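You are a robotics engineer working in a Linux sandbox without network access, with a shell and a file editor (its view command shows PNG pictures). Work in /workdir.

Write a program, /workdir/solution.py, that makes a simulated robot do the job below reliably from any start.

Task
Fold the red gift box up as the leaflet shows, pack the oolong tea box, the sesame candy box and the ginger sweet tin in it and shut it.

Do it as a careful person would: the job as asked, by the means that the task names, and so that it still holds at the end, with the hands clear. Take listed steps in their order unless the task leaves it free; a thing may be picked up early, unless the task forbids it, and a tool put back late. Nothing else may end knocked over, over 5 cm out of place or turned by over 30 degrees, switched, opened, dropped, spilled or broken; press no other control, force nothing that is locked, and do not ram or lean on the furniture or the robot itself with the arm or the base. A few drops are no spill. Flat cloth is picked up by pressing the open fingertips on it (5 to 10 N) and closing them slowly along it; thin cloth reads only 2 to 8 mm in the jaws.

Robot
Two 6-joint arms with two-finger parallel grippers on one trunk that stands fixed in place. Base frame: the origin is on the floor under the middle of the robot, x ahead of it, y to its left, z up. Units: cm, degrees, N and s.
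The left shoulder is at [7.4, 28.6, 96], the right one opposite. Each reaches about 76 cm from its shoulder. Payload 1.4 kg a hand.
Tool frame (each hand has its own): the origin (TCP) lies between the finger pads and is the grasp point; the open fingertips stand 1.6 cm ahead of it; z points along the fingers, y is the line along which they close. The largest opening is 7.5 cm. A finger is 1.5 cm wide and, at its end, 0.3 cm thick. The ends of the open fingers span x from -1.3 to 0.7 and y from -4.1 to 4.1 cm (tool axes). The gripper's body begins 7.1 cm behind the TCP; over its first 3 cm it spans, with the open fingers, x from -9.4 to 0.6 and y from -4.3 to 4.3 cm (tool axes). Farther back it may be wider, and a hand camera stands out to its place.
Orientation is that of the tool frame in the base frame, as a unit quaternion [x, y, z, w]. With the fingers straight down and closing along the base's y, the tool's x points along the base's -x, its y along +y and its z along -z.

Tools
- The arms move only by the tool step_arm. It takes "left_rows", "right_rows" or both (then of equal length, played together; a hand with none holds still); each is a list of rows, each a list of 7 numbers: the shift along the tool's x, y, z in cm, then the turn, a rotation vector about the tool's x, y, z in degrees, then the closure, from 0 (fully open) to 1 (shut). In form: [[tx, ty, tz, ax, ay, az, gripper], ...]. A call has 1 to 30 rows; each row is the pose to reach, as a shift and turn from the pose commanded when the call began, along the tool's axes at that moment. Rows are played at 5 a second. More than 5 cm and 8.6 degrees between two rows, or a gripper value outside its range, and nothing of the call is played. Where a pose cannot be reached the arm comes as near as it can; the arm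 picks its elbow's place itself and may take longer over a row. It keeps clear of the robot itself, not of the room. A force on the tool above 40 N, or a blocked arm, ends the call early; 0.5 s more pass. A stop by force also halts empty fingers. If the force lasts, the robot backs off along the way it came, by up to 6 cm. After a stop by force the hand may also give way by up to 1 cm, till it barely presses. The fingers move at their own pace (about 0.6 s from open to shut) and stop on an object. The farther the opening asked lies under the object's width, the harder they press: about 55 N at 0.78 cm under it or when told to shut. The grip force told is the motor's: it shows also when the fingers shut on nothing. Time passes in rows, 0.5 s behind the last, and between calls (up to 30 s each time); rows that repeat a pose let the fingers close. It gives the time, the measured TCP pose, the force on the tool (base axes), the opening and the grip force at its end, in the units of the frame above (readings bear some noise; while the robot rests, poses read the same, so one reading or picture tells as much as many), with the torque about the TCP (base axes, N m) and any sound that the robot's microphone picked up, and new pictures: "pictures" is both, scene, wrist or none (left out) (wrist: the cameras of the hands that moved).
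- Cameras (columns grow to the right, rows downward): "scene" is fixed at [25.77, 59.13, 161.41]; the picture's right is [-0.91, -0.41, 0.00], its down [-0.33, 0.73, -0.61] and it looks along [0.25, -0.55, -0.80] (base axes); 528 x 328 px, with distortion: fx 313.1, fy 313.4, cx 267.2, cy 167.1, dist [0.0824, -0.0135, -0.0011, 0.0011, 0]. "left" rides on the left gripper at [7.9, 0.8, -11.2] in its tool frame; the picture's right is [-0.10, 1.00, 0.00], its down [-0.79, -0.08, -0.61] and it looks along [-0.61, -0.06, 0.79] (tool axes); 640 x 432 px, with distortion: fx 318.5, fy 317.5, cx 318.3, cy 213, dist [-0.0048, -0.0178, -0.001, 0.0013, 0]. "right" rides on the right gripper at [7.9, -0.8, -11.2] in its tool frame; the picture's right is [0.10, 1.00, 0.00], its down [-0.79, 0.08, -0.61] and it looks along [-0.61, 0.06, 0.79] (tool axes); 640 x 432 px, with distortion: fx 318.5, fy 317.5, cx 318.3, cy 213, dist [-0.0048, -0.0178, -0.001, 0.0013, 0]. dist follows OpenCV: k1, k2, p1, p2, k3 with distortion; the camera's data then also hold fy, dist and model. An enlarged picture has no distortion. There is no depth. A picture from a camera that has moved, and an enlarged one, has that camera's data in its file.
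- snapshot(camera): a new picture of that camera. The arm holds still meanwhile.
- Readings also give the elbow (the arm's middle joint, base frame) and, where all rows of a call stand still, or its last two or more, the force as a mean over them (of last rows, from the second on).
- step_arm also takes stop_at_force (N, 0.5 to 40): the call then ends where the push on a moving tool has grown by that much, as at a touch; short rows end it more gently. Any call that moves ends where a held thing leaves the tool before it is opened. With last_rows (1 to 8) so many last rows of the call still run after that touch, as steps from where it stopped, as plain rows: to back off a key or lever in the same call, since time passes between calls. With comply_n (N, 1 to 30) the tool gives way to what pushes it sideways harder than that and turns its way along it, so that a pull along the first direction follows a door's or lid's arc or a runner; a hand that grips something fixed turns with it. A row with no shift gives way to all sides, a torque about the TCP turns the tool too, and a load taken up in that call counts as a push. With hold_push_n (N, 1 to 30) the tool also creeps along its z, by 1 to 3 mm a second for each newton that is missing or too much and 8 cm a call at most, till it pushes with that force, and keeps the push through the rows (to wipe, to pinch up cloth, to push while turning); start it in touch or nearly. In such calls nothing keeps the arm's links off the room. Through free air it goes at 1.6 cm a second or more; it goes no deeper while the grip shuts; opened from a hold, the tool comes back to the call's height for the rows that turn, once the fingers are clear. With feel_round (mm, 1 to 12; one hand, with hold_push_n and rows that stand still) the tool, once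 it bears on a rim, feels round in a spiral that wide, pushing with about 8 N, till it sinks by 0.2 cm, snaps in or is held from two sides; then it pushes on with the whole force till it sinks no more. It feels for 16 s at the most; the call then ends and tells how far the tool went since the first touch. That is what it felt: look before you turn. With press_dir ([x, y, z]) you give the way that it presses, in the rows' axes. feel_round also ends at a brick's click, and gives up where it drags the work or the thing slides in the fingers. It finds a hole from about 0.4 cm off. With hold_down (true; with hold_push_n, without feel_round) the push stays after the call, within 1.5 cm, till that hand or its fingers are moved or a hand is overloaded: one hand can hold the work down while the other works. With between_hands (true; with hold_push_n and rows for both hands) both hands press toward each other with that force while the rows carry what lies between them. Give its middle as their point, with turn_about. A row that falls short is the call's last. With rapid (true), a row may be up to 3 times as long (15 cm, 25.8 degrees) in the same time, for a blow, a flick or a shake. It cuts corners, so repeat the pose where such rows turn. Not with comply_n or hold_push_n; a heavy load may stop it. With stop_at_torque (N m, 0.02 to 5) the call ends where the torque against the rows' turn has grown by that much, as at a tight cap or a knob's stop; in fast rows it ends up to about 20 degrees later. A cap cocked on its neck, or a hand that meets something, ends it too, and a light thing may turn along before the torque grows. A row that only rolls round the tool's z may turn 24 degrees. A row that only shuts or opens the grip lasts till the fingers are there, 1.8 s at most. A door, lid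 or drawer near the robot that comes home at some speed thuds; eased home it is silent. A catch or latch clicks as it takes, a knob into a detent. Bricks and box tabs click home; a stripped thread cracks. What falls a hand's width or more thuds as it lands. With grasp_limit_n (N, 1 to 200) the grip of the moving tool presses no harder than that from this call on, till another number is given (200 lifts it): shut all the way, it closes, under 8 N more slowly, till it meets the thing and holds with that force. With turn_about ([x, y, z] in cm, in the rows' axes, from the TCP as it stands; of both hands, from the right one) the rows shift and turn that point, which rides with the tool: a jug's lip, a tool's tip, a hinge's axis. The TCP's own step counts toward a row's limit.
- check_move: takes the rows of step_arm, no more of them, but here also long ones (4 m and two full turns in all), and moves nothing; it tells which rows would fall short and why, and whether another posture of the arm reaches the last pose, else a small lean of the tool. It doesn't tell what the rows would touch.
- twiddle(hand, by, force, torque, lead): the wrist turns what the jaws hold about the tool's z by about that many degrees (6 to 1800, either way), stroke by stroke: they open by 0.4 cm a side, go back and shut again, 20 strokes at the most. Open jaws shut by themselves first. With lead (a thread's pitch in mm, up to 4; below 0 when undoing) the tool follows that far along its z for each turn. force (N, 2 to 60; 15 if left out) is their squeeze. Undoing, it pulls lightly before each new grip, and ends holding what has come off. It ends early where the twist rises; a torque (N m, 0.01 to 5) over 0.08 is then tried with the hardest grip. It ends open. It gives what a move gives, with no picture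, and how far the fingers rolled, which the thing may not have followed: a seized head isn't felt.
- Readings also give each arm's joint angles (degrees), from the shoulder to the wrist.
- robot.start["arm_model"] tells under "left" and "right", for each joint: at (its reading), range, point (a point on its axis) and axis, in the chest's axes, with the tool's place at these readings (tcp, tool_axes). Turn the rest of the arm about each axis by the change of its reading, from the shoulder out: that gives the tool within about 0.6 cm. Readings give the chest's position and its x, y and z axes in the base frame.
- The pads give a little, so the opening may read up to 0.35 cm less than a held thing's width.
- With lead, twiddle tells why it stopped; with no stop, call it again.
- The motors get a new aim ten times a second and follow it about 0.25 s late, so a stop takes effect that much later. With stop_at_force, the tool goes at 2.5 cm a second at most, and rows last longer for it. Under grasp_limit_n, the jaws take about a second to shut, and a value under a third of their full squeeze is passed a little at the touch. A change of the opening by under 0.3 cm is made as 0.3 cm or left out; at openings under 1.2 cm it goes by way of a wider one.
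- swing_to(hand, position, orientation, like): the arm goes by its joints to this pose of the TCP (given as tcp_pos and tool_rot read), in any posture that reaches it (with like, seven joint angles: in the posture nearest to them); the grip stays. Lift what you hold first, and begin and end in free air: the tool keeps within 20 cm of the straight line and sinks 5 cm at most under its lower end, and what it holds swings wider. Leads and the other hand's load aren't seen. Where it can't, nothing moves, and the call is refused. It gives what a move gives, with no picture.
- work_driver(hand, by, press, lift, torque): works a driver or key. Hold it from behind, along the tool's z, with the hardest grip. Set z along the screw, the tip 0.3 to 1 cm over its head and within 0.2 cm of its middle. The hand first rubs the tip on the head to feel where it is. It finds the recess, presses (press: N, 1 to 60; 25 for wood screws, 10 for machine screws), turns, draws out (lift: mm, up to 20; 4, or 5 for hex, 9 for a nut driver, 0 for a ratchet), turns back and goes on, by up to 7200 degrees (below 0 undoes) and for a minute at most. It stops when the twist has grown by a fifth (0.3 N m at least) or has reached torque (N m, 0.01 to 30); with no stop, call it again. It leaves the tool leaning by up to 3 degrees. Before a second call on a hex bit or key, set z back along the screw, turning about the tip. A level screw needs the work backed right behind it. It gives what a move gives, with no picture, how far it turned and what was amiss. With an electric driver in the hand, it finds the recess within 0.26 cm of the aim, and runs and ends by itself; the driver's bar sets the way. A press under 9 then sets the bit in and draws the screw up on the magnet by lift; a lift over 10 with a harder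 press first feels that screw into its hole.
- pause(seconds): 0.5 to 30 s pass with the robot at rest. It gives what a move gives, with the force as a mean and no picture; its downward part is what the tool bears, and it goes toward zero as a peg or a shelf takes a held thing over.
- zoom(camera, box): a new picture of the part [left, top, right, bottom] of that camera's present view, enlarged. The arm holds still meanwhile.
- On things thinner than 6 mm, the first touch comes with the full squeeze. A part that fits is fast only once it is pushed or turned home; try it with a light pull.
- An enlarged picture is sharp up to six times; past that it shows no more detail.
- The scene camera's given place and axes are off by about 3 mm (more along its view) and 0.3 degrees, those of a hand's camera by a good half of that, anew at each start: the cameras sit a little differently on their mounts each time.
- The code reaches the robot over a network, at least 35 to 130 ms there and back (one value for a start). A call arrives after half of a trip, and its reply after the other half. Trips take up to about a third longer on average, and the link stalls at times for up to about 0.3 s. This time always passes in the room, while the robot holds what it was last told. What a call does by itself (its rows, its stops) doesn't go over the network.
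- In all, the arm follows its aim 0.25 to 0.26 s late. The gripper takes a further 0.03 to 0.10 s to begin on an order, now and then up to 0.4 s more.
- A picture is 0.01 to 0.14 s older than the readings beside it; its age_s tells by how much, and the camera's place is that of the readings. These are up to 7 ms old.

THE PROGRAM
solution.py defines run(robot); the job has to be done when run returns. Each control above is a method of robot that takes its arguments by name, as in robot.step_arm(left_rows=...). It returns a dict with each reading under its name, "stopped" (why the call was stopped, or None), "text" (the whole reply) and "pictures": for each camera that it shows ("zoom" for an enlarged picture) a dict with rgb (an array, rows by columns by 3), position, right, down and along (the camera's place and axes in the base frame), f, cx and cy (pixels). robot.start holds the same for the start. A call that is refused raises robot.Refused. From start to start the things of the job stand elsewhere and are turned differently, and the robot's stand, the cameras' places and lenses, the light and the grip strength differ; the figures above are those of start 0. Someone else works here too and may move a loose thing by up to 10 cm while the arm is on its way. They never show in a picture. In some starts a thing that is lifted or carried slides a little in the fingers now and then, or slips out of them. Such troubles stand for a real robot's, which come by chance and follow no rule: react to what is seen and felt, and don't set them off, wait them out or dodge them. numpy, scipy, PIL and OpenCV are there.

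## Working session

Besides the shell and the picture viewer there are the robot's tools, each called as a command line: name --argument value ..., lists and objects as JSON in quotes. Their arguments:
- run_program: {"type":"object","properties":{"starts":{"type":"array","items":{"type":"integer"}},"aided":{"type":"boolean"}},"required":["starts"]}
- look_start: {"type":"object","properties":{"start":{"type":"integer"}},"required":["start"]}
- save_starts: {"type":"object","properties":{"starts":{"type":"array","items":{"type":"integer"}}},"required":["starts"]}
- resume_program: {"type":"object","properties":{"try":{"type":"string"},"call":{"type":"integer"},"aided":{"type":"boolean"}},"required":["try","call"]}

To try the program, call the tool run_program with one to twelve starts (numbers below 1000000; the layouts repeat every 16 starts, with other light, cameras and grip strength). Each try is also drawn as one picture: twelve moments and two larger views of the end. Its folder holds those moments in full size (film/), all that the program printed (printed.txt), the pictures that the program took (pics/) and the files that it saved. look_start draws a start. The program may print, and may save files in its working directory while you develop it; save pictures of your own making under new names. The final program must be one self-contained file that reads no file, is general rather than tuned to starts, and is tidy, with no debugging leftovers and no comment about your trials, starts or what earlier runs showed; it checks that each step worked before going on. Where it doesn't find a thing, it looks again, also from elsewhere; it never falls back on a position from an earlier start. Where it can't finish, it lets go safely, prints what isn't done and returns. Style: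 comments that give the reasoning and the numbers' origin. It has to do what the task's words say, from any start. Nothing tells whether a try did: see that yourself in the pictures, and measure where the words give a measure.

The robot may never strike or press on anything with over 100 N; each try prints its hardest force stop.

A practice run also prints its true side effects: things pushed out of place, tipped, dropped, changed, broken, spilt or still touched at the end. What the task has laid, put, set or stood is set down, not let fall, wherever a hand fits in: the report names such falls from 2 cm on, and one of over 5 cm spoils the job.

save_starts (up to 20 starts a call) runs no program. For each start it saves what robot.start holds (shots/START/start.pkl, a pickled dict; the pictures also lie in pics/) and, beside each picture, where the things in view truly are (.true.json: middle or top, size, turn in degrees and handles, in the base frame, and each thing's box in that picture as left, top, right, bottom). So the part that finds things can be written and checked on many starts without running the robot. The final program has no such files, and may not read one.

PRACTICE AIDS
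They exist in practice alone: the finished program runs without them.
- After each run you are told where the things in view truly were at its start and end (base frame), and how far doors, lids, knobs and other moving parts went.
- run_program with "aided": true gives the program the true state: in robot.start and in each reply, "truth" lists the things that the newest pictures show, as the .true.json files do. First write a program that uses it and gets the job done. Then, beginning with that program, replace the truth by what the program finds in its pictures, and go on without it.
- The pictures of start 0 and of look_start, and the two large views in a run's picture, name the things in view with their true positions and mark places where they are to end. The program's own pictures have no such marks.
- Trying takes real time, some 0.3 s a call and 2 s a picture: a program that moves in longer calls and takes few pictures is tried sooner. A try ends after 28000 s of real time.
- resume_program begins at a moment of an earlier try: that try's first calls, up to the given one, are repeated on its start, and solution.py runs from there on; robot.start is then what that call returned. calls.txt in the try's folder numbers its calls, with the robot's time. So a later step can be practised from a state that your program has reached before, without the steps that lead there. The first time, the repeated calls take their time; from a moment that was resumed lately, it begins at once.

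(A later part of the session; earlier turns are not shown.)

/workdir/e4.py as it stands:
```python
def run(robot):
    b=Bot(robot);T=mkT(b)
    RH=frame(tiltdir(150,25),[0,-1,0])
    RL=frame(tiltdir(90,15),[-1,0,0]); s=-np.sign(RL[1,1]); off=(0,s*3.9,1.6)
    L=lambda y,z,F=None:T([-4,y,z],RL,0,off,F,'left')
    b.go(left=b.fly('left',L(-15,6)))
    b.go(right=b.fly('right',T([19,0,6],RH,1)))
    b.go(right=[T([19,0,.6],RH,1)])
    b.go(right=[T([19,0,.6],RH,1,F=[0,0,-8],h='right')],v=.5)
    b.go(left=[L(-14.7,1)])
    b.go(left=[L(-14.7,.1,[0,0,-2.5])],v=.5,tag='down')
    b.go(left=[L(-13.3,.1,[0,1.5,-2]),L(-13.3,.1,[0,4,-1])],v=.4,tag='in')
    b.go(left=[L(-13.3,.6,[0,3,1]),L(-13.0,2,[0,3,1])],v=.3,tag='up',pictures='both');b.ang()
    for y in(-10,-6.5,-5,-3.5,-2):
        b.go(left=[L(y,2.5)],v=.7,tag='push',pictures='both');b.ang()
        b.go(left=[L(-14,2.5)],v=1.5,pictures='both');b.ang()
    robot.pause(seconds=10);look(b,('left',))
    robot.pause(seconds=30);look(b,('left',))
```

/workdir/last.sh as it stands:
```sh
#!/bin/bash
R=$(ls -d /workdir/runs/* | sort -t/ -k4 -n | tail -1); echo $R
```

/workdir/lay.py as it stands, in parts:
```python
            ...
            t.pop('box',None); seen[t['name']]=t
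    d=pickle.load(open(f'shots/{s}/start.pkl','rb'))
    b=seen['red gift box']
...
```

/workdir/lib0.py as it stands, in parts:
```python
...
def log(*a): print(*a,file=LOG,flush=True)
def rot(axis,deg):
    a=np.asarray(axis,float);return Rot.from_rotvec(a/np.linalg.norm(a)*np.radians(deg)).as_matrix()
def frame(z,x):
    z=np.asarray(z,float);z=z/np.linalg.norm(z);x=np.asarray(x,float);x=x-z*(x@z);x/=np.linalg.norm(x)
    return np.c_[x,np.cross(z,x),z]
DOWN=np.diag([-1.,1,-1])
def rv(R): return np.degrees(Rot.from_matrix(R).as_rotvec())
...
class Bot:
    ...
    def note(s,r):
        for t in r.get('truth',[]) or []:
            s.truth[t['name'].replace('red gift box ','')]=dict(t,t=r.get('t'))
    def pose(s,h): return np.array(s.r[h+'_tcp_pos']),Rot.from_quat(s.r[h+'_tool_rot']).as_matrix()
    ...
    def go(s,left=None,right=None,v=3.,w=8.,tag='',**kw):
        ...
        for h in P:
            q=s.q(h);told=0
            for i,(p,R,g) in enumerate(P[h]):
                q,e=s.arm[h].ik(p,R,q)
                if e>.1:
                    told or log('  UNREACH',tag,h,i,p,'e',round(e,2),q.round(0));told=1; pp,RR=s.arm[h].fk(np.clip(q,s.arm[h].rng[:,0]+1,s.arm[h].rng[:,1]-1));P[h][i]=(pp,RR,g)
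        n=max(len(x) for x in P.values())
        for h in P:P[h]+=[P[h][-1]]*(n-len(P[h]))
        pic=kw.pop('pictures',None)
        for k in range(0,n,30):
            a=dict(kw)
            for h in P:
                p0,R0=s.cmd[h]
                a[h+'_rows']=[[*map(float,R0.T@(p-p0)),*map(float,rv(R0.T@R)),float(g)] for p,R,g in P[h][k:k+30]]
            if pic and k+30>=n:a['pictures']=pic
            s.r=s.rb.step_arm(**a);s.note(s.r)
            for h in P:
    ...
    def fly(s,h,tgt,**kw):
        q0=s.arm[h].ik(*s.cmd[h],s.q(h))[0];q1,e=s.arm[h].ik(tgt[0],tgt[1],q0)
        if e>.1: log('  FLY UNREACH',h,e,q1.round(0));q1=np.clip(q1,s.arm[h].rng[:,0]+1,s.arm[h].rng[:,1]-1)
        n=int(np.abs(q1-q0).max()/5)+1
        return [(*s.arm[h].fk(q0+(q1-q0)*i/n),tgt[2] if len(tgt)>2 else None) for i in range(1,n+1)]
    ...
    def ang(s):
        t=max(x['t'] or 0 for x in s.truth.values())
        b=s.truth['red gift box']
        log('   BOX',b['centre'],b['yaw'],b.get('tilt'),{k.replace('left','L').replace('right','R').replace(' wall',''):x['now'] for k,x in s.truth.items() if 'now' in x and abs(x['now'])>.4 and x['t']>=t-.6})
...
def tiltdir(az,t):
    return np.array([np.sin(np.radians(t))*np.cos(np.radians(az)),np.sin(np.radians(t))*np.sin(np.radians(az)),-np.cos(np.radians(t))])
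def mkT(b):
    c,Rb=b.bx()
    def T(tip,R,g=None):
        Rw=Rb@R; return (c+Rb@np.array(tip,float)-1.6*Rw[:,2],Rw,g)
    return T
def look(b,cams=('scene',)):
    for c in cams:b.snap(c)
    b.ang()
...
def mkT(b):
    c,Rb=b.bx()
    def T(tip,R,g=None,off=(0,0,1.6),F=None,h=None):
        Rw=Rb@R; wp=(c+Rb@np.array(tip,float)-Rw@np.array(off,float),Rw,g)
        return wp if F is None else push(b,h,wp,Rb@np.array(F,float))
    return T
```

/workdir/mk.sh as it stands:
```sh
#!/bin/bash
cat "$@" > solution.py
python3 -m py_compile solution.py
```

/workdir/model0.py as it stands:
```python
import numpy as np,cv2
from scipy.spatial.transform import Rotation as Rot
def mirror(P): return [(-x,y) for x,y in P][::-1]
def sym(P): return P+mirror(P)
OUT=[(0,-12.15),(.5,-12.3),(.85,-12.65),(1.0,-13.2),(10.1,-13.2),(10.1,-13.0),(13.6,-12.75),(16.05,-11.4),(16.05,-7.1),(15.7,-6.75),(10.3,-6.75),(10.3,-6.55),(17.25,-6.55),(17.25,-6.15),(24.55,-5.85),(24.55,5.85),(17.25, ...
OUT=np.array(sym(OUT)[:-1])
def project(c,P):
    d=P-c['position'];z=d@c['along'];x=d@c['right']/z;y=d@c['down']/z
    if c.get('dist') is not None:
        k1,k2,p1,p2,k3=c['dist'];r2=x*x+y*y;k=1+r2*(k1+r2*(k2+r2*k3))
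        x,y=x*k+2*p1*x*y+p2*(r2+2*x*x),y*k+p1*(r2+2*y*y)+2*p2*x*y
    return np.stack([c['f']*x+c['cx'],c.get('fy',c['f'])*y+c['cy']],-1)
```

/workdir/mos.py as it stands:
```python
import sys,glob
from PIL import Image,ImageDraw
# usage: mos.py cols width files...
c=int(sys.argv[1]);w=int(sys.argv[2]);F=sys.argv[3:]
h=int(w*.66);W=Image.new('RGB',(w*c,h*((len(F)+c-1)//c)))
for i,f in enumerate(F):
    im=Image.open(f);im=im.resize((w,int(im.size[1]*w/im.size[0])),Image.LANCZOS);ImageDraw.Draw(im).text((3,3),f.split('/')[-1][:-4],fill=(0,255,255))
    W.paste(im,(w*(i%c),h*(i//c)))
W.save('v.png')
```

run_program --starts '[14]' --aided true

```text
start 14: the program ran to its end; ended at 81 s after 22 calls; force stops 0; side effects: gift box right inner is still touched; picture: runs/009_start14/film.png
truly, at the start (base frame, cm): red gift box middle [35.1, 17.5, 74.1], turned -98.0 degrees; oolong tea box middle [26.9, -28.1, 75.5], turned -78.0 degrees; red gift box inside top [35.5, 17.5, 74.3], turned -98.0 degrees; sesame candy box middle [34.4, -26.6, 75.3], turned -78.0 degrees; ginger sweet tin middle [42.0, -25.0, 75.3], turned -78.0 degrees; red gift box right front ear middle [23.8, 6.1, 74.1], turned to -0.0 degrees (shut 90.0, open 0.0); red gift box right outer wall middle [33.2, 3.9, 74.1], turned to 0.0 degrees (shut 90.0, open 0.0); gift tray middle [34.4, -26.6, 74.7], turned -78.0 degrees; red gift box right wall top middle [32.7, 0.2, 74.1], turned to 0.0 degrees (shut 90.0, open 0.0); red gift box right inner wall middle [32.2, -3.4, 74.1], turned to 0.0 degrees (shut 90.0, open 0.0); red gift box front wall middle [25.4, 18.9, 74.1], turned to 0.0 degrees (shut 90.0, open 0.0); red gift box right back ear middle [42.9, 3.5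, 74.1], turned to 0.0 degrees (shut 90.0, open 0.0); red gift box back wall middle [44.8, 16.2, 74.1], turned to -0.0 degrees (shut 90.0, open 0.0); red gift box right lid wing middle [52.9, 3.2, 74.1], turned to 0.0 degrees (shut 90.0, open 0.0); red gift box left front ear middle [27.3, 31.6, 74.1], turned to -0.0 degrees (shut 90.0, open 0.0); red gift box left outer wall middle [37.0, 31.2, 74.1], turned to 0.0 degrees (shut 90.0, open 0.0)
truly, at the end (base frame, cm): red gift box middle [35.1, 17.5, 74.2], turned -98.0 degrees; oolong tea box middle [26.9, -28.1, 75.5], turned -78.0 degrees; red gift box inside top [35.5, 17.5, 74.3], turned -98.0 degrees; ginger sweet tin middle [42.0, -25.0, 75.3], turned -78.0 degrees; red gift box right inner wall middle [32.2, -3.4, 74.1], turned to 0.0 degrees (shut 90.0, open 0.0); red gift box right wall top middle [32.7, 0.2, 74.1], turned to -0.0 degrees (shut 90.0, open 0.0); red gift box front wall middle [25.4, 18.9, 74.1], turned to 0.0 degrees (shut 90.0, open 0.0); red gift box right outer wall middle [33.2, 3.9, 74.1], turned to -0.0 degrees (shut 90.0, open 0.0); red gift box left front ear middle [27.3, 31.6, 74.1], turned to -0.0 degrees (shut 90.0, open 0.0); red gift box right front ear middle [23.8, 6.1, 74.1], turned to -0.0 degrees (shut 90.0, open 0.0); red gift box right back ear middle [42.9, 3.5, 74.2], turned to -0.0 degrees (shut 90.0, open 0.0); red gift box left outer wall middle [37.0, 31.2, 74.2], turned to -0.0 degrees (shut 90.0, open 0.0); red gift box left wall top middle [37.5, 34.9, 74.2], turned to -0.0 degrees (shut 90.0, open 0.0); red gift box left inner wall middle [38.0, 38.5, 74.2], turned to 0.0 degrees (shut 90.0, open 0.0); red gift box back wall middle [44.8, 16.2, 74.2],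 turned to -0.0 degrees (shut 90.0, open 0.0); red gift box right lid wing middle [52.9, 3.2, 74.1], turned to 0.0 degrees (shut 90.0, open 0.0)
truly, parts that move: red gift box right front ear turns from 90 (shut) to 0 (open) degrees: -0 at the start, -0 to -0 on the way, -0 at the end; red gift box right outer wall turns from 90 (shut) to 0 (open) degrees: 0 at the start, 0 to 0 on the way, -0 at the end; red gift box right wall top turns from 90 (shut) to 0 (open) degrees: 0 at the start, 0 to 0 on the way, -0 at the end; red gift box right inner wall turns from 90 (shut) to 0 (open) degrees: 0 at the start, 0 to 0 on the way, 0 at the end; red gift box front wall turns from 90 (shut) to 0 (open) degrees: 0 at the start, 0 to 0 on the way, 0 at the end; red gift box right back ear turns from 90 (shut) to 0 (open) degrees: 0 at the start, 0 to 0 on the way, -0 at the end; red gift box back wall turns from 90 (shut) to 0 (open) degrees: -0 at the start, -0 to -0 on the way, -0 at the end; red gift box right lid wing turns from 90 (shut) to 0 (open) degrees: 0 at the start, 0 to 0 on the way, 0 at the end
```

```bash
cd /workdir; R=$(./last.sh); cat $R/log.txt; python3 mos.py 4 320 $(ls $R/pics/*left.png | tail -n +2|head -12)
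```

```text
    ["left hand out of reach, approached as far as the arm can: row 21 (row 21: the arm would meet the robot's body; short by 0.4 cm and 2.0 degrees)"]
    ["left hand out of reach, approached as far as the arm can: row 1 (row 1: the arm would meet the robot's body; short by 2.6 cm and 1.0 degrees)"]
down t 12.9 l at [24.09 22.69 82.74] err [ 0.23 -0.48  6.36] [-0.4 -0.7  1.7] F [ 0.6 -0.9 -0.3] w 7.51
    ["left hand out of reach, approached as far as the arm can: row 1 (row 1: the arm would meet the robot's body; short by 0.4 cm and 0.0 degrees)"]
in t 13.6 l at [24.19 22.61 82.73] err [-4.22  1.13  5.08] [1.6 6.4 2. ] F [-1.  -0.3  0.3] w 7.51
    ["left hand out of reach, approached as far as the arm can: row 1 (row 1: the arm would meet the robot's body; short by 0.3 cm and 0.0 degrees)"]
up t 14.4 l at [24.19 22.62 82.72] err [-4.23  0.88  3.16] [1.  5.9 1.9] F [-0.1  0.1  0.7] w 7.51
    ["left hand out of reach, approached as far as the arm can: row 1 (row 1: the arm would meet the robot's body; short by 0.3 cm and 0.0 degrees)"]
   BOX [35.1, 17.5, 74.2] -98.0 0 {}
push t 16.8 l at [29.01 22.53 78.98] err [-0.06  0.14 -0.07] [ 0.5 -0.1 -0. ] F [-1.1 -0.2 -0.6] w 7.51
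   BOX [35.1, 17.5, 74.2] -98.0 0 {}
   BOX [35.1, 17.5, 74.2] -98.0 0 {}
push t 20.8 l at [32.74 21.99 79.  ] err [ 0.2   0.09 -0.05] [ 0.4 -0.3  0. ] F [-0.7  0.3  0.3] w 7.51
   BOX [35.1, 17.5, 74.2] -98.0 0 {}
   BOX [35.1, 17.5, 74.2] -98.0 0 {}
push t 25.5 l at [34.43 21.91 78.94] err [ 0.4   0.22 -0.11] [ 0.5 -0.3 -0.1] F [-0.8  0.   1.4] w 7.51
   BOX [35.1, 17.5, 74.2] -98.0 0 {}
   BOX [35.1, 17.5, 74.2] -98.0 0 {}
push t 31.1 l at [35.86 21.64 78.86] err [ 0.35  0.16 -0.19] [ 0.4 -0.4  0. ] F [-0.4  0.6  0.1] w 7.51
   BOX [35.1, 17.5, 74.2] -98.0 0 {}
   BOX [35.1, 17.5, 74.2] -98.0 0 {}
push t 37.3 l at [37.37 21.47 79.01] err [ 0.37  0.2  -0.04] [ 0.4 -0.4  0. ] F [-1.   0.   0.5] w 7.51
   BOX [35.1, 17.5, 74.2] -98.0 0 {}
   BOX [35.1, 17.5, 74.2] -98.0 0 {}
   BOX [35.1, 17.5, 74.2] -98.0 0 {}
   BOX [35.1, 17.5, 74.2] -98.0 0 {}
```

View /workdir/v.png

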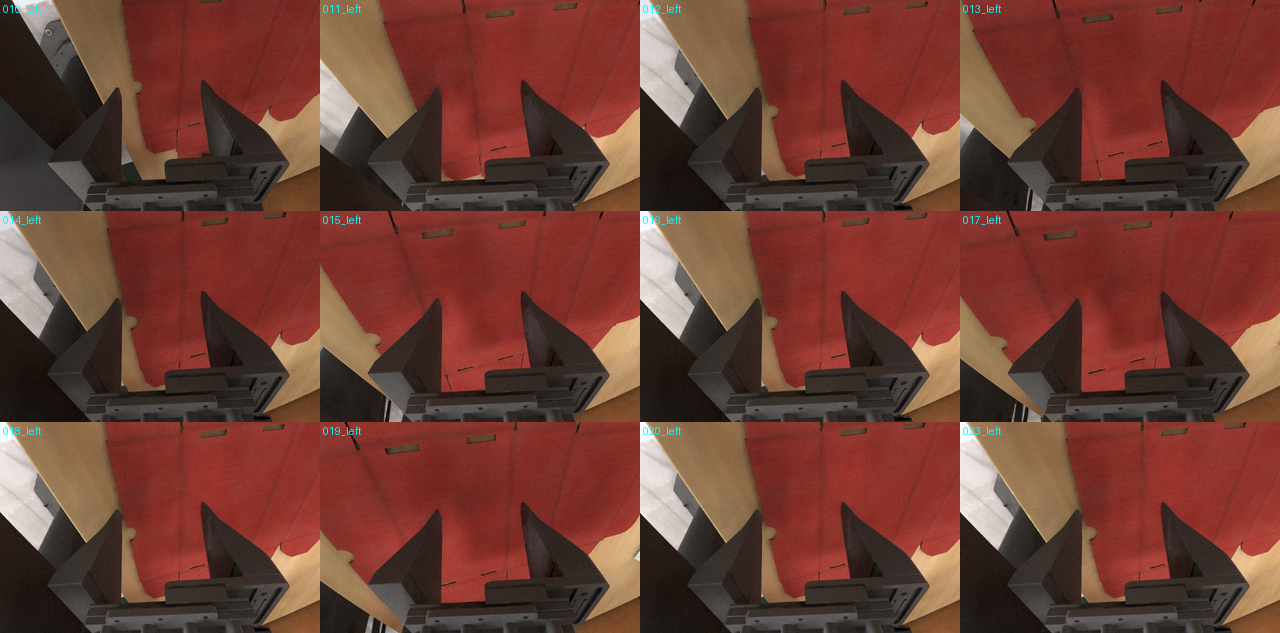

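```bash
cd /workdir; cat >> e4.py <<'E'
    b.go(left=[L(-14,8)])
    b.go(left=b.fly('left',([36,30,88],DOWN,0)))
    p0,R0=b.cmd['left']
    for nm,R in [('down',DOWN),('camL',rot([0,0,1],-90)@DOWN),('camR',rot([0,0,1],90)@DOWN),('camL t20',rot([0,1,0],-20)@rot([0,0,1],-90)@DOWN),('camL t40',rot([0,1,0],-40)@rot([0,0,1],-90)@DOWN),('t30',rot([0,1,0],-30)@DOWN)]:
      for z in(76,82):
        res=[]
        for x in range(34,15,-1):
            rows=[[*(R0.T@(np.array([xx,25,z])-p0)),*rv(R0.T@R),0] for xx in (40,x)]
            t=robot.check_move(left_rows=[list(map(float,r)) for r in rows])['text']
            if 'short' in t: log(nm,z,x,t[:110]);break
E
./mk.sh lib0.py e4.py
```

```text
(no output)
```

run_program --starts '[12]' --aided true

```text
start 12: the program ran to its end; ended at 106 s after 161 calls; force stops 0; side effects: gift box right inner is still touched; picture: runs/010_start12/film.png
truly, at the start (base frame, cm): red gift box middle [44.1, 18.2, 74.1], turned -86.0 degrees; oolong tea box middle [64.2, -31.3, 75.5], turned 14.0 degrees; red gift box inside top [44.5, 18.2, 74.3], turned -86.0 degrees; sesame candy box middle [62.3, -24.0, 75.3], turned 14.0 degrees; ginger sweet tin middle [60.5, -16.4, 75.3], turned 14.0 degrees; red gift box front wall middle [34.4, 17.6, 74.1], turned to 0.0 degrees (shut 90.0, open 0.0); red gift box right front ear middle [35.3, 4.7, 74.1], turned to -0.0 degrees (shut 90.0, open 0.0); red gift box right outer wall middle [45.0, 4.4, 74.1], turned to 0.0 degrees (shut 90.0, open 0.0); red gift box left front ear middle [33.7, 30.4, 74.1], turned to -0.0 degrees (shut 90.0, open 0.0); red gift box right wall top middle [45.2, 0.7, 74.1], turned to 0.0 degrees (shut 90.0, open 0.0);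 red gift box right inner wall middle [45.4, -3.0, 74.1], turned to 0.0 degrees (shut 90.0, open 0.0); red gift box left outer wall middle [43.3, 31.9, 74.1], turned to 0.0 degrees (shut 90.0, open 0.0); red gift box back wall middle [53.9, 18.8, 74.1], turned to -0.0 degrees (shut 90.0, open 0.0); red gift box right back ear middle [54.6, 5.9, 74.1], turned to 0.0 degrees (shut 90.0, open 0.0); red gift box left wall top middle [43.1, 35.6, 74.1], turned to 0.0 degrees (shut 90.0, open 0.0); red gift box left inner wall middle [42.8, 39.3, 74.1], turned to 0.0 degrees (shut 90.0, open 0.0)
truly, at the end (base frame, cm): red gift box middle [44.6, 18.2, 74.2], turned -88.0 degrees; red gift box inside top [45.0, 18.2, 74.3], turned -88.0 degrees; sesame candy box middle [62.3, -24.0, 75.3], turned 14.0 degrees; ginger sweet tin middle [60.5, -16.4, 75.3], turned 14.0 degrees; red gift box right inner wall middle [45.4, -3.0, 74.1], turned to 0.1 degrees (shut 90.0, open 0.0); red gift box right wall top middle [45.3, 0.7, 74.1], turned to -0.1 degrees (shut 90.0, open 0.0); red gift box right outer wall middle [45.1, 4.4, 74.1], turned to -0.0 degrees (shut 90.0, open 0.0); red gift box right front ear middle [35.4, 4.9, 74.1], turned to -0.0 degrees (shut 90.0, open 0.0); red gift box right back ear middle [54.8, 5.7, 74.2], turned to -0.0 degrees (shut 90.0, open 0.0); red gift box left front ear middle [34.4, 30.6, 74.1], turned to -0.0 degrees (shut 90.0, open 0.0); red gift box left outer wall middle [44.0, 31.9, 74.2], turned to -0.0 degrees (shut 90.0, open 0.0); red gift box left wall top middle [43.9, 35.6, 74.2], turned to 0.0 degrees (shut 90.0, open 0.0); red gift box left inner wall middle [43.7, 39.3, 74.2], turned to -0.0 degrees (shut 90.0, open 0.0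); red gift box front wall middle [34.8, 17.8, 74.1], turned to 0.0 degrees (shut 90.0, open 0.0); red gift box right lid wing middle [64.6, 7.2, 74.2], turned to 0.0 degrees (shut 90.0, open 0.0); red gift box left back ear middle [53.7, 31.4, 74.2], turned to -0.0 degrees (shut 90.0, open 0.0)
truly, parts that move: red gift box front wall turns from 90 (shut) to 0 (open) degrees: 0 at the start, 0 to 0 on the way, 0 at the end; red gift box right front ear turns from 90 (shut) to 0 (open) degrees: -0 at the start, -0 to -0 on the way, -0 at the end; red gift box right outer wall turns from 90 (shut) to 0 (open) degrees: 0 at the start, 0 to 0 on the way, -0 at the end; red gift box left front ear turns from 90 (shut) to 0 (open) degrees: -0 at the start, -0 to -0 on the way, -0 at the end; red gift box right wall top turns from 90 (shut) to 0 (open) degrees: 0 at the start, -0.1 to 0 on the way, -0.1 at the end; red gift box right inner wall turns from 90 (shut) to 0 (open) degrees: 0 at the start, 0 to 0.1 on the way, 0.1 at the end; red gift box left outer wall turns from 90 (shut) to 0 (open) degrees: 0 at the start, 0 to 0 on the way, -0 at the end; red gift box back wall turns from 90 (shut) to 0 (open) degrees: -0 at the start, -0 to -0 on the way, -0 at the end
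```

```bash
cd /workdir; R=$(./last.sh); cat $R/log.txt; python3 mos.py 4 320 $(ls $R/pics/*left.png | tail -n +2|head -12)
```

```text
down t 16.1 l at [31.95 21.41 76.39] err [ 0.06 -0.05  0.13] [-0.1 -0.2 -0.1] F [-0.1 -0.7  0.6] w 7.49
in t 19.3 l at [36.21 20.71 77.43] err [-0.32 -0.05 -0.2 ] [ 0.2  0.9 -0.2] F [ 2.2 -2.  -1.3] w 7.49
up t 21.6 l at [36.41 20.96 79.24] err [-0.15 -0.   -0.38] [-0.1  0.4 -0.3] F [-0.4  0.  -1.5] w 7.49
   BOX [44.6, 18.2, 74.2] -88.0 0 {}
push t 22.7 l at [37.14 21.64 79.04] err [-0.05 -0.09 -0.01] [-0.  -0.4 -0. ] F [-1.6  1.6  0.9] w 7.49
   BOX [44.6, 18.2, 74.2] -88.0 0 {}
   BOX [44.6, 18.2, 74.2] -88.0 0 {}
push t 26.8 l at [40.66 21.97 79.06] err [-0.02 -0.    0.01] [-0.  -0.3  0.2] F [-2.   0.  -0.3] w 7.49
   BOX [44.6, 18.2, 74.2] -88.0 0 {}
   BOX [44.6, 18.2, 74.2] -88.0 0 {}
push t 31.8 l at [42.08 21.98 79.17] err [-0.1  -0.1   0.12] [-0.  -0.3  0.2] F [-1.9  0.3  0.4] w 7.49
   BOX [44.6, 18.2, 74.2] -88.0 0 {}
   BOX [44.6, 18.2, 74.2] -88.0 0 {}
push t 37.5 l at [43.62 22.12 79.18] err [-0.05 -0.06  0.13] [-0.  -0.3  0.1] F [-1.6  0.6  0.1] w 7.49
   BOX [44.6, 18.2, 74.2] -88.0 0 {}
   BOX [44.6, 18.2, 74.2] -88.0 0 {}
push t 43.8 l at [45.02 22.23 79.22] err [-0.15 -0.05  0.17] [ 0.  -0.4  0.1] F [-1.9 -0.1  1. ] w 7.49
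   BOX [44.6, 18.2, 74.2] -88.0 0 {}
   BOX [44.6, 18.2, 74.2] -88.0 0 {}
   BOX [44.6, 18.2, 74.2] -88.0 0 {}
   BOX [44.6, 18.2, 74.2] -88.0 0 {}
down 76 20 left hand would fall short: row 2 (row 2: the arm would meet the robot's body; short by 0.4 cm and 0.0 degrees
down 82 21 left hand would fall short: row 2 (row 2: the arm would meet the robot's body; short by 0.6 cm and 0.0 degrees
camL 76 22 left hand would fall short: row 2 (row 2: the arm would meet the robot's body; short by 0.7 cm and 0.0 degrees
camL 82 21 left hand would fall short: row 2 (row 2: the arm would meet the robot's body; short by 0.9 cm and 0.0 degrees
camR 76 22 left hand would fall short: row 2 (row 2: the arm would meet the robot's body; short by 0.7 cm and 0.0 degrees
camR 82 21 left hand would fall short: row 2 (row 2: the arm would meet the robot's body; short by 0.9 cm and 0.0 degrees
camL t20 76 24 left hand would fall short: row 2 (row 2: the arm would meet the robot's body; short by 0.8 cm and 0.0 degrees
camL t20 82 24 left hand would fall short: row 2 (row 2: the arm would meet the robot's body; short by 0.4 cm and 0.0 degrees
camL t40 76 27 left hand would fall short: row 2 (row 2: joint 3 at its end (1 is at the shoulder); short by 1.1 cm and 0.0 d
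camL t40 82 25 left hand would fall short: row 2 (row 2: the arm would meet the robot's body; short by 0.6 cm and 0.0 degrees
t30 76 31 left hand would fall short: row 2 (row 2: the arm would meet the robot's body; short by 0.4 cm and 0.0 degrees
t30 82 25 left hand would fall short: row 2 (row 2: the arm would meet the robot's body; short by 0.4 cm and 0.0 degrees
```

View /workdir/v.png

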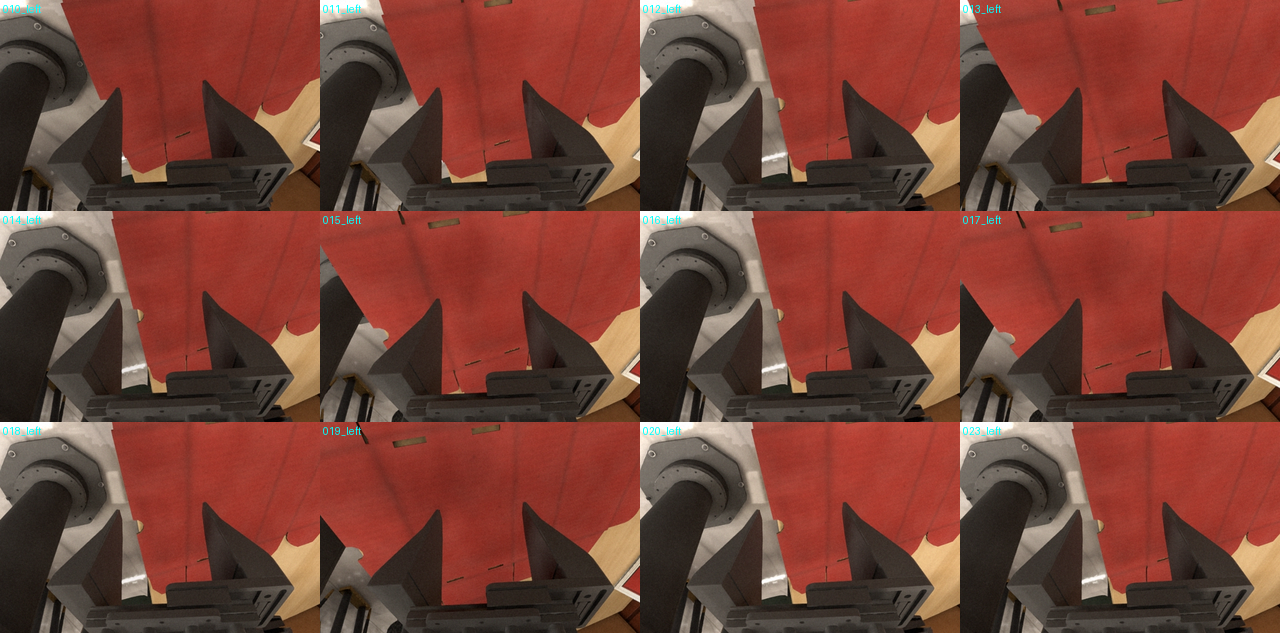

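```bash
cd /workdir; cat > top.py <<'E'
import pickle,numpy as np,cv2
from model0 import *
S=3
xs=np.arange(105,5,-1/S); ys=np.arange(75,-55,-1/S)
Y,X=np.meshgrid(ys,xs)
P=np.stack([X,Y,np.full_like(X,74.)],-1)
T=[]
for s in range(16):
    c=pickle.load(open(f'shots/{s}/start.pkl','rb'))['pictures']['scene']
    u=project(c,P).astype('f4')
    im=cv2.remap(c['rgb'],u[...,0],u[...,1],cv2.INTER_LINEAR)
    for x in range(20,101,20): cv2.line(im,(0,(105-x)*S),(im.shape[1],(105-x)*S),(0,255,255),1); cv2.putText(im,str(x),(2,(105-x)*S-2),0,.35,(255,255,0))
    for y in range(-40,61,20): cv2.line(im,((75-y)*S,0),((75-y)*S,im.shape[0]),(0,160,255),1); cv2.putText(im,str(y),((75-y)*S+2,295),0,.35,(255,255,0))
    cv2.putText(im,str(s),(360,18),0,.6,(255,255,255),2)
    T.append(im)
cv2.imwrite('v.png',np.vstack([np.hstack(T[i*4:i*4+4]) for i in range(4)])[...,::-1])
E
python3 top.py
```

```text
(no output)
```

View /workdir/v.png

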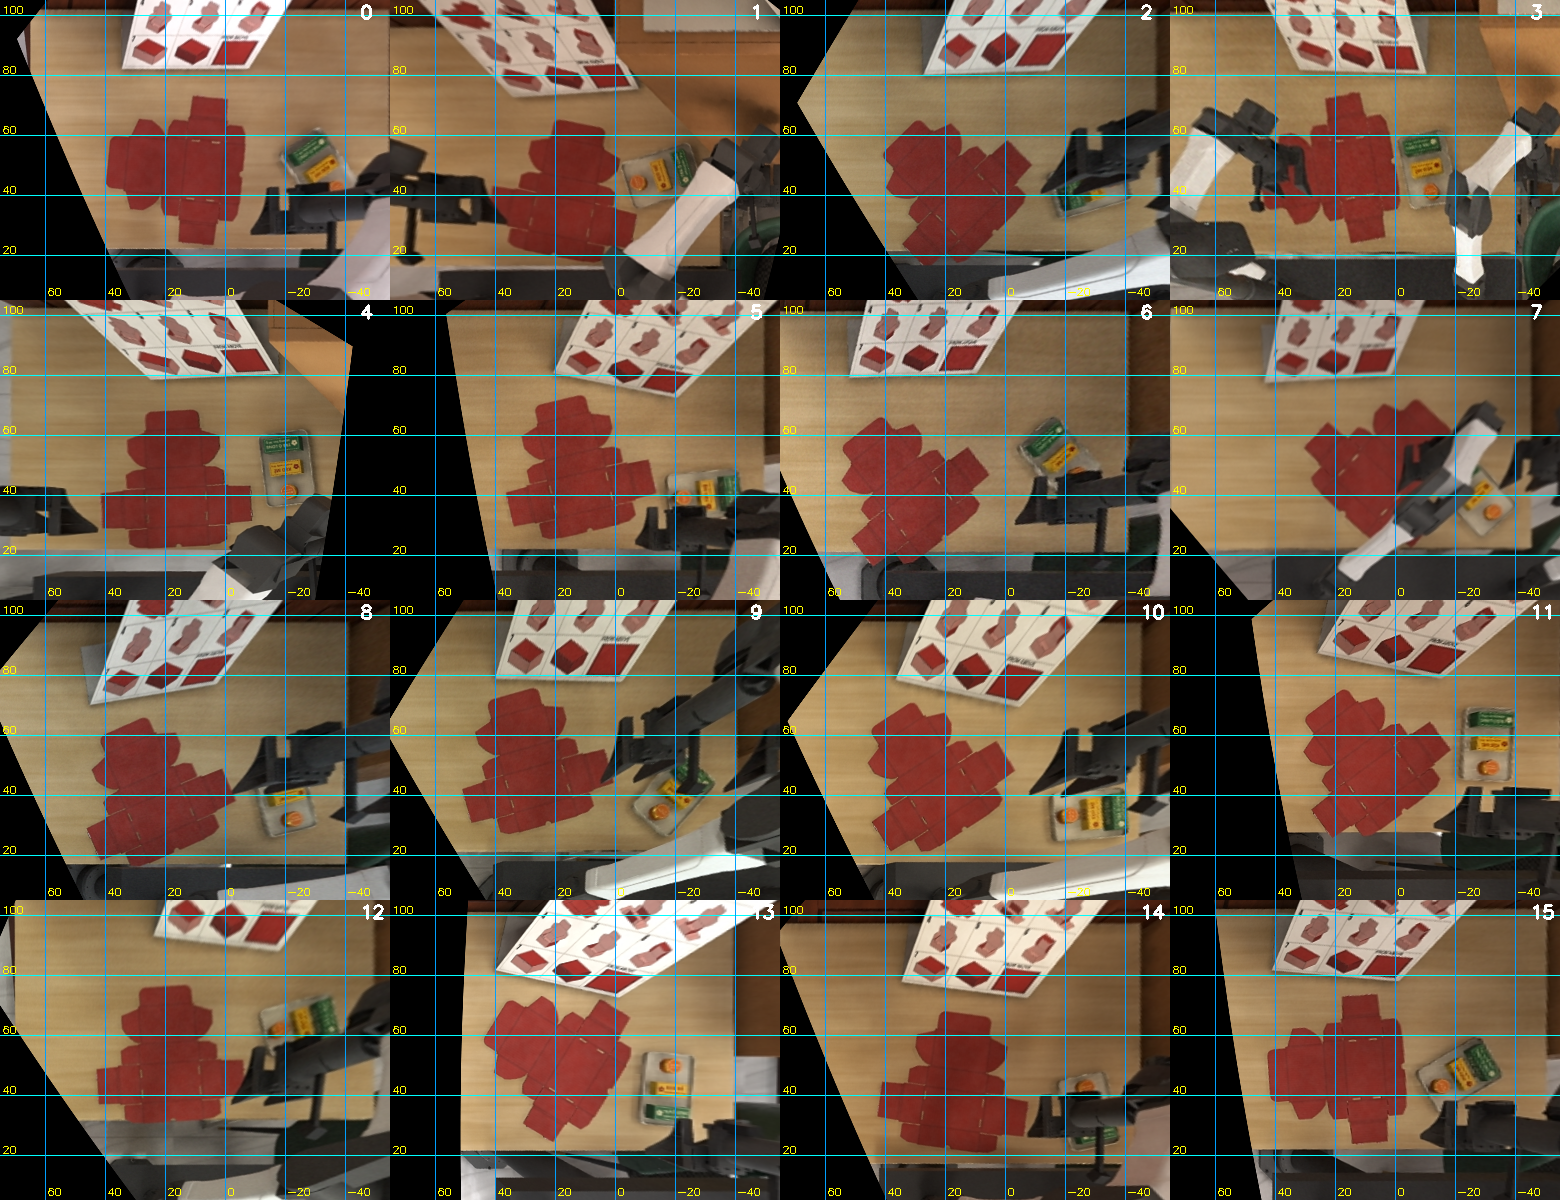

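```bash
cd /workdir
cat > e4.py <<'E'
def run(robot):
    b=Bot(robot);T=mkT(b)
    RH=frame(tiltdir(150,35),[0,-1,0])
    RL=frame(tiltdir(90,15),[-1,0,0]); s=-np.sign(RL[1,1]); off=(0,s*3.9,1.6)
    L=lambda y,z,F=None:T([-3,y,z],RL,0,off,F,'left')
    b.go(left=b.fly('left',L(-15,6)))
    b.go(right=b.fly('right',T([3,7,6],RH,1)))
    b.go(right=[T([1,5.5,.6],RH,1)])
    b.go(right=[T([1,5.5,.6],RH,1,F=[0,0,-8],h='right')],v=.5)
    b.go(left=[L(-14.7,1)])
    b.go(left=[L(-14.7,.1,[0,0,-2.5])],v=.5,tag='down')
    b.go(left=[L(-13.3,.1,[0,1.5,-2]),L(-13.3,.1,[0,3,-1])],v=.4,tag='in')
    b.go(left=[L(-13.3,.6,[0,3,1]),L(-13.0,2,[0,3,1]),L(-11,2.5)],v=.3,tag='up',pictures='both');b.ang()
    b.go(right=[T([1,5.5,2],RH,1),T([13,4,2],RH,1),T([13,4,.6],RH,1),T([13,4,.6],RH,1,F=[0,0,-8],h='right')],v=1.5)
    for y in(-9,-6.5,-5,-3.5,-2):
        b.go(left=[L(y,2.5)],v=.7,tag='push',pictures='both');b.ang()
        b.go(left=[L(-14,2.5)],v=1.5,pictures='both');b.ang()
    robot.pause(seconds=10);look(b,('left',))
    robot.pause(seconds=30);look(b,('left',))
E
./mk.sh lib0.py e4.py
```

```text
(no output)
```

run_program --starts '[5]' --aided true

```text
start 5: the program crashed; ended at 60 s after 21 calls; force stops 0; side effects: gift box right side is still touched; picture: runs/011_start5/film.png
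truly, at the start (base frame, cm): red gift box middle [40.8, 11.5, 74.1], turned -77.0 degrees; oolong tea box middle [40.5, -36.4, 75.5], turned 5.0 degrees; red gift box inside top [41.2, 11.6, 74.3], turned -77.0 degrees; sesame candy box middle [39.8, -28.9, 75.3], turned 5.0 degrees; ginger sweet tin middle [39.1, -21.1, 75.3], turned 5.0 degrees; red gift box front wall middle [31.3, 9.3, 74.1], turned to 0.0 degrees (shut 90.0, open 0.0); red gift box right front ear middle [34.3, -3.2, 74.1], turned to -0.0 degrees (shut 90.0, open 0.0); red gift box right outer wall middle [43.9, -1.9, 74.1], turned to 0.0 degrees (shut 90.0, open 0.0); red gift box left front ear middle [28.5, 21.8, 74.1], turned to -0.0 degrees (shut 90.0, open 0.0); red gift box right wall top middle [44.7, -5.6, 74.1], turned to 0.0 degrees (shut 90.0, open 0.0); red gift box right inner wall middle [45.6, -9.1, 74.1], turned to 0.0 degrees (shut 90.0, open 0.0); red gift box left outer wall middle [37.7, 24.9, 74.1], turned to 0.0 degrees (shut 90.0, open 0.0); gift tray middle [39.8, -28.9, 74.7], turned 5.0 degrees; red gift box back wall middle [50.3, 13.7, 74.1], turned to -0.0 degrees (shut 90.0, open 0.0); red gift box right back ear middle [53.1, 1.1, 74.1], turned to 0.0 degrees (shut 90.0, open 0.0); red gift box left wall top middle [36.8, 28.5, 74.1], turned to 0.0 degrees (shut 90.0, open 0.0)
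truly, at the end (base frame, cm): red gift box middle [40.8, 11.5, 74.2], turned -77.0 degrees; oolong tea box middle [40.5, -36.4, 75.5], turned 5.0 degrees; red gift box inside top [41.2, 11.6, 74.3], turned -77.0 degrees; sesame candy box middle [39.8, -28.9, 75.3], turned 5.0 degrees; ginger sweet tin middle [39.1, -21.1, 75.3], turned 5.0 degrees; red gift box right outer wall middle [43.8, -1.9, 74.1], turned to -0.0 degrees (shut 90.0, open 0.0); red gift box right wall top middle [44.6, -5.5, 74.1], turned to 0.1 degrees (shut 90.0, open 0.0); red gift box front wall middle [31.2, 9.4, 74.2], turned to 0.8 degrees (shut 90.0, open 0.0); red gift box right back ear middle [53.0, 1.1, 74.2], turned to 0.0 degrees (shut 90.0, open 0.0); red gift box right inner wall middle [45.4, -9.1, 74.2], turned to 0.1 degrees (shut 90.0, open 0.0); red gift box left front ear middle [28.5, 22.0, 74.2], turned to -0.0 degrees (shut 90.0, open 0.0); red gift box right front ear middle [34.2, -3.2, 74.2], turned to -0.0 degrees (shut 90.0, open 0.0); red gift box left outer wall middle [37.8, 24.9, 74.2], turned to 0.1 degrees (shut 90.0, open 0.0); red gift box back wall middle [50.4, 13.7, 74.1], turned to 0.0 degrees (shut 90.0, open 0.0); red gift box right lid wing middle [62.4, 4.3, 74.2], turned to 0.0 degrees (shut 90.0, open 0.0); red gift box left wall top middle [36.9, 28.6, 74.2], turned to -0.0 degrees (shut 90.0, open 0.0)
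truly, parts that move: red gift box front wall turns from 90 (shut) to 0 (open) degrees: 0 at the start, 0 to 0.8 on the way, 0.8 at the end; red gift box right front ear turns from 90 (shut) to 0 (open) degrees: -0 at the start, -0 to -0 on the way, -0 at the end; red gift box right outer wall turns from 90 (shut) to 0 (open) degrees: 0 at the start, 0 to 0.2 on the way, -0 at the end; red gift box left front ear turns from 90 (shut) to 0 (open) degrees: -0 at the start, -0 to -0 on the way, -0 at the end; red gift box right wall top turns from 90 (shut) to 0 (open) degrees: 0 at the start, 0 to 0.1 on the way, 0.1 at the end; red gift box right inner wall turns from 90 (shut) to 0 (open) degrees: 0 at the start, 0 to 0.1 on the way, 0.1 at the end; red gift box left outer wall turns from 90 (shut) to 0 (open) degrees: 0 at the start, 0 to 0.1 on the way, 0.1 at the end; red gift box back wall turns from 90 (shut) to 0 (open) degrees: -0 at the start, -0 to -0 on the way, 0 at the end
Traceback (most recent call last):
  File "solution.py", line 152, in run
    robot.pause(seconds=10);look(b,('left',))
                            ~~~~^^^^^^^^^^^^^
  File "solution.py", line 120, in look
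    b.ang()
    ~~~~~^^
  File "solution.py", line 107, in ang
    log('   BOX',b['centre'],b['yaw'],b.get('tilt'),{k.replace('left','L').replace('right','R').replace(' wall',''):x['now'] for k,x in s.truth.items() if 'now' in x and abs(x['now'])>.4 and x['t']>=t-.6})
                                                                                                                                                                                               ^^^^^^^^^^^^
TypeError: '>=' not supported between instances of 'NoneType' and 'float'
```

```bash
cd /workdir; R=$(./last.sh); cat $R/log.txt; python3 mos.py 4 320 $(ls $R/pics/*left.png | tail -n +2|head -12)
```

```text
down t 15.3 l at [28.87 11.84 76.63] err [ 0.2  -0.11  0.36] [-0.2 -0.7 -0.1] F [-1.   1.   3.5] w 7.49
in t 17.7 l at [30.41 12.15 76.72] err [-1.41  0.15 -0.28] [ 0.2  3.1 -0.1] F [-2.6  1.6  0.6] w 7.49
up t 20.7 l at [32.68 12.7  79.19] err [ 0.01 -0.    0.14] [-0.3 -0.5  0.3] F [-0.2  0.  -0.5] w 7.49
   BOX [40.9, 11.6, 74.1] -77.0 0 {'front': 0.8}
push t 26.3 l at [34.64 13.16 79.19] err [0.02 0.01 0.14] [-0.2 -0.6  0.4] F [-2.8  1.7  1.3] w 7.49
   BOX [40.8, 11.5, 74.2] -77.0 0 {'front': 0.8}
   BOX [40.8, 11.5, 74.2] -77.0 0 {'front': 0.8}
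push t 30.5 l at [36.93 13.61 79.12] err [-0.13 -0.11  0.07] [ 0.  -0.3  0.2] F [-1.2 -0.1  0.1] w 7.49
   BOX [40.8, 11.5, 74.2] -77.0 0 {'front': 0.8}
   BOX [40.8, 11.5, 74.2] -77.0 0 {'front': 0.8}
push t 35.4 l at [38.43 14.1  79.16] err [-0.09  0.05  0.11] [ 0.2 -0.3  0.2] F [-1.8  0.7 -0.4] w 7.49
   BOX [40.8, 11.5, 74.2] -77.0 0 {'front': 0.8}
   BOX [40.8, 11.5, 74.2] -77.0 0 {'front': 0.8}
push t 40.8 l at [39.95 14.32 79.15] err [-0.03 -0.07  0.1 ] [ 0.1 -0.4  0.2] F [-1.8 -0.1  1.2] w 7.49
   BOX [40.8, 11.5, 74.2] -77.0 0 {'front': 0.8}
   BOX [40.8, 11.5, 74.2] -77.0 0 {'front': 0.8}
push t 47.0 l at [41.36 14.72 79.18] err [-0.08 -0.01  0.13] [ 0.2 -0.3  0.2] F [-1.7  0.7  0.1] w 7.49
   BOX [40.8, 11.5, 74.2] -77.0 0 {'front': 0.8}
   BOX [40.8, 11.5, 74.2] -77.0 0 {'front': 0.8}
```

View /workdir/v.png

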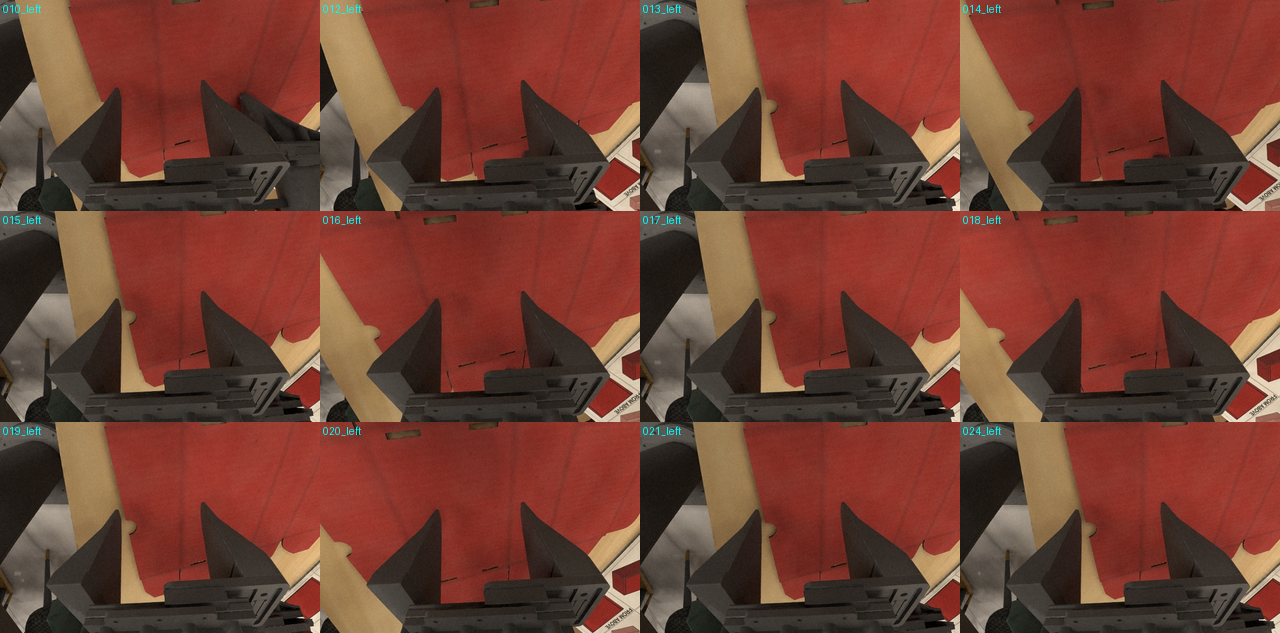

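```bash
cd /workdir; sed -i "s/dict(t,t=r.get('t'))/dict(t,t=r.get('t') or s.r['t'])/" lib0.py; python3 - <<'E'
s=open('e4.py').read()
s=s.replace("F=[0,0,-8]","F=[0,0,-14]")
s=s.replace("L(-13.3,.1,[0,3,-1])],v=.4,tag='in')","L(-13.3,.1,[0,7,-2])],v=.4,tag='in',pictures='wrist')")
s=s.replace("b.go(left=[L(-13.3,.6,[0,3,1]),L(-13.0,2,[0,3,1]),L(-11,2.5)],v=.3,tag='up',pictures='both');b.ang()","""for z in(.1,.6,1.2,2):
        b.go(left=[L(-13.3,z,[0,7,2])],v=.3,tag='up',pictures='wrist');b.ang()""")
s=s.replace("tag='push',pictures='both'","tag='push',pictures='wrist'").replace("v=1.5,pictures='both'","v=1.5,pictures='wrist'")
open('e4.py','w').write(s)
E
./mk.sh lib0.py e4.py
```

```text
(no output)
```

run_program --starts '[5]' --aided true

```text
start 5: the program ran to its end; ended at 96 s after 26 calls; force stops 0; side effects: gift box right side is still touched; picture: runs/012_start5/film.png
truly, at the start (base frame, cm): red gift box middle [40.8, 11.5, 74.1], turned -77.0 degrees; oolong tea box middle [40.5, -36.4, 75.5], turned 5.0 degrees; red gift box inside top [41.2, 11.6, 74.3], turned -77.0 degrees; sesame candy box middle [39.8, -28.9, 75.3], turned 5.0 degrees; ginger sweet tin middle [39.1, -21.1, 75.3], turned 5.0 degrees; red gift box front wall middle [31.3, 9.3, 74.1], turned to 0.0 degrees (shut 90.0, open 0.0); red gift box right front ear middle [34.3, -3.2, 74.1], turned to -0.0 degrees (shut 90.0, open 0.0); red gift box right outer wall middle [43.9, -1.9, 74.1], turned to 0.0 degrees (shut 90.0, open 0.0); red gift box left front ear middle [28.5, 21.8, 74.1], turned to -0.0 degrees (shut 90.0, open 0.0); red gift box right wall top middle [44.7, -5.6, 74.1], turned to 0.0 degrees (shut 90.0, open 0.0); red gift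 box right inner wall middle [45.6, -9.1, 74.1], turned to 0.0 degrees (shut 90.0, open 0.0); red gift box left outer wall middle [37.7, 24.9, 74.1], turned to 0.0 degrees (shut 90.0, open 0.0); gift tray middle [39.8, -28.9, 74.7], turned 5.0 degrees; red gift box back wall middle [50.3, 13.7, 74.1], turned to -0.0 degrees (shut 90.0, open 0.0); red gift box right back ear middle [53.1, 1.1, 74.1], turned to 0.0 degrees (shut 90.0, open 0.0); red gift box left wall top middle [36.8, 28.5, 74.1], turned to 0.0 degrees (shut 90.0, open 0.0)
truly, at the end (base frame, cm): red gift box middle [41.3, 11.5, 74.2], turned -79.0 degrees; oolong tea box middle [40.5, -36.4, 75.5], turned 5.0 degrees; red gift box inside top [41.7, 11.6, 74.3], turned -79.0 degrees; sesame candy box middle [39.8, -28.9, 75.3], turned 5.0 degrees; ginger sweet tin middle [39.1, -21.1, 75.3], turned 5.0 degrees; red gift box right outer wall middle [43.8, -2.0, 74.1], turned to -0.0 degrees (shut 90.0, open 0.0); red gift box right wall top middle [44.5, -5.7, 74.1], turned to 0.1 degrees (shut 90.0, open 0.0); red gift box front wall middle [31.7, 9.7, 74.2], turned to 0.2 degrees (shut 90.0, open 0.0); red gift box right back ear middle [53.1, 0.7, 74.2], turned to 0.0 degrees (shut 90.0, open 0.0); red gift box right inner wall middle [45.2, -9.3, 74.2], turned to 0.0 degrees (shut 90.0, open 0.0); red gift box left front ear middle [29.4, 22.4, 74.2], turned to -0.0 degrees (shut 90.0, open 0.0); red gift box right front ear middle [34.1, -2.9, 74.2], turned to -0.0 degrees (shut 90.0, open 0.0); red gift box back wall middle [50.9, 13.3, 74.1], turned to 0.0 degrees (shut 90.0, open 0.0); red gift box left outer wall middle [38.7, 25.1, 74.2], turned to 0.0 degrees (shut 90.0, open 0.0);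 red gift box right lid wing middle [62.6, 3.6, 74.2], turned to 0.0 degrees (shut 90.0, open 0.0); red gift box left wall top middle [38.1, 28.7, 74.2], turned to -0.0 degrees (shut 90.0, open 0.0)
truly, parts that move: red gift box front wall turns from 90 (shut) to 0 (open) degrees: 0 at the start, 0 to 5.4 on the way, 0.2 at the end; red gift box right front ear turns from 90 (shut) to 0 (open) degrees: -0 at the start, -0 to -0 on the way, -0 at the end; red gift box right outer wall turns from 90 (shut) to 0 (open) degrees: 0 at the start, 0 to 0.3 on the way, -0 at the end; red gift box left front ear turns from 90 (shut) to 0 (open) degrees: -0 at the start, -0 to -0 on the way, -0 at the end; red gift box right wall top turns from 90 (shut) to 0 (open) degrees: 0 at the start, 0 to 0.1 on the way, 0.1 at the end; red gift box right inner wall turns from 90 (shut) to 0 (open) degrees: 0 at the start, 0 to 0 on the way, 0 at the end; red gift box left outer wall turns from 90 (shut) to 0 (open) degrees: 0 at the start, 0 to 0.1 on the way, 0 at the end; red gift box back wall turns from 90 (shut) to 0 (open) degrees: -0 at the start, -0 to 1.1 on the way, 0 at the end
```

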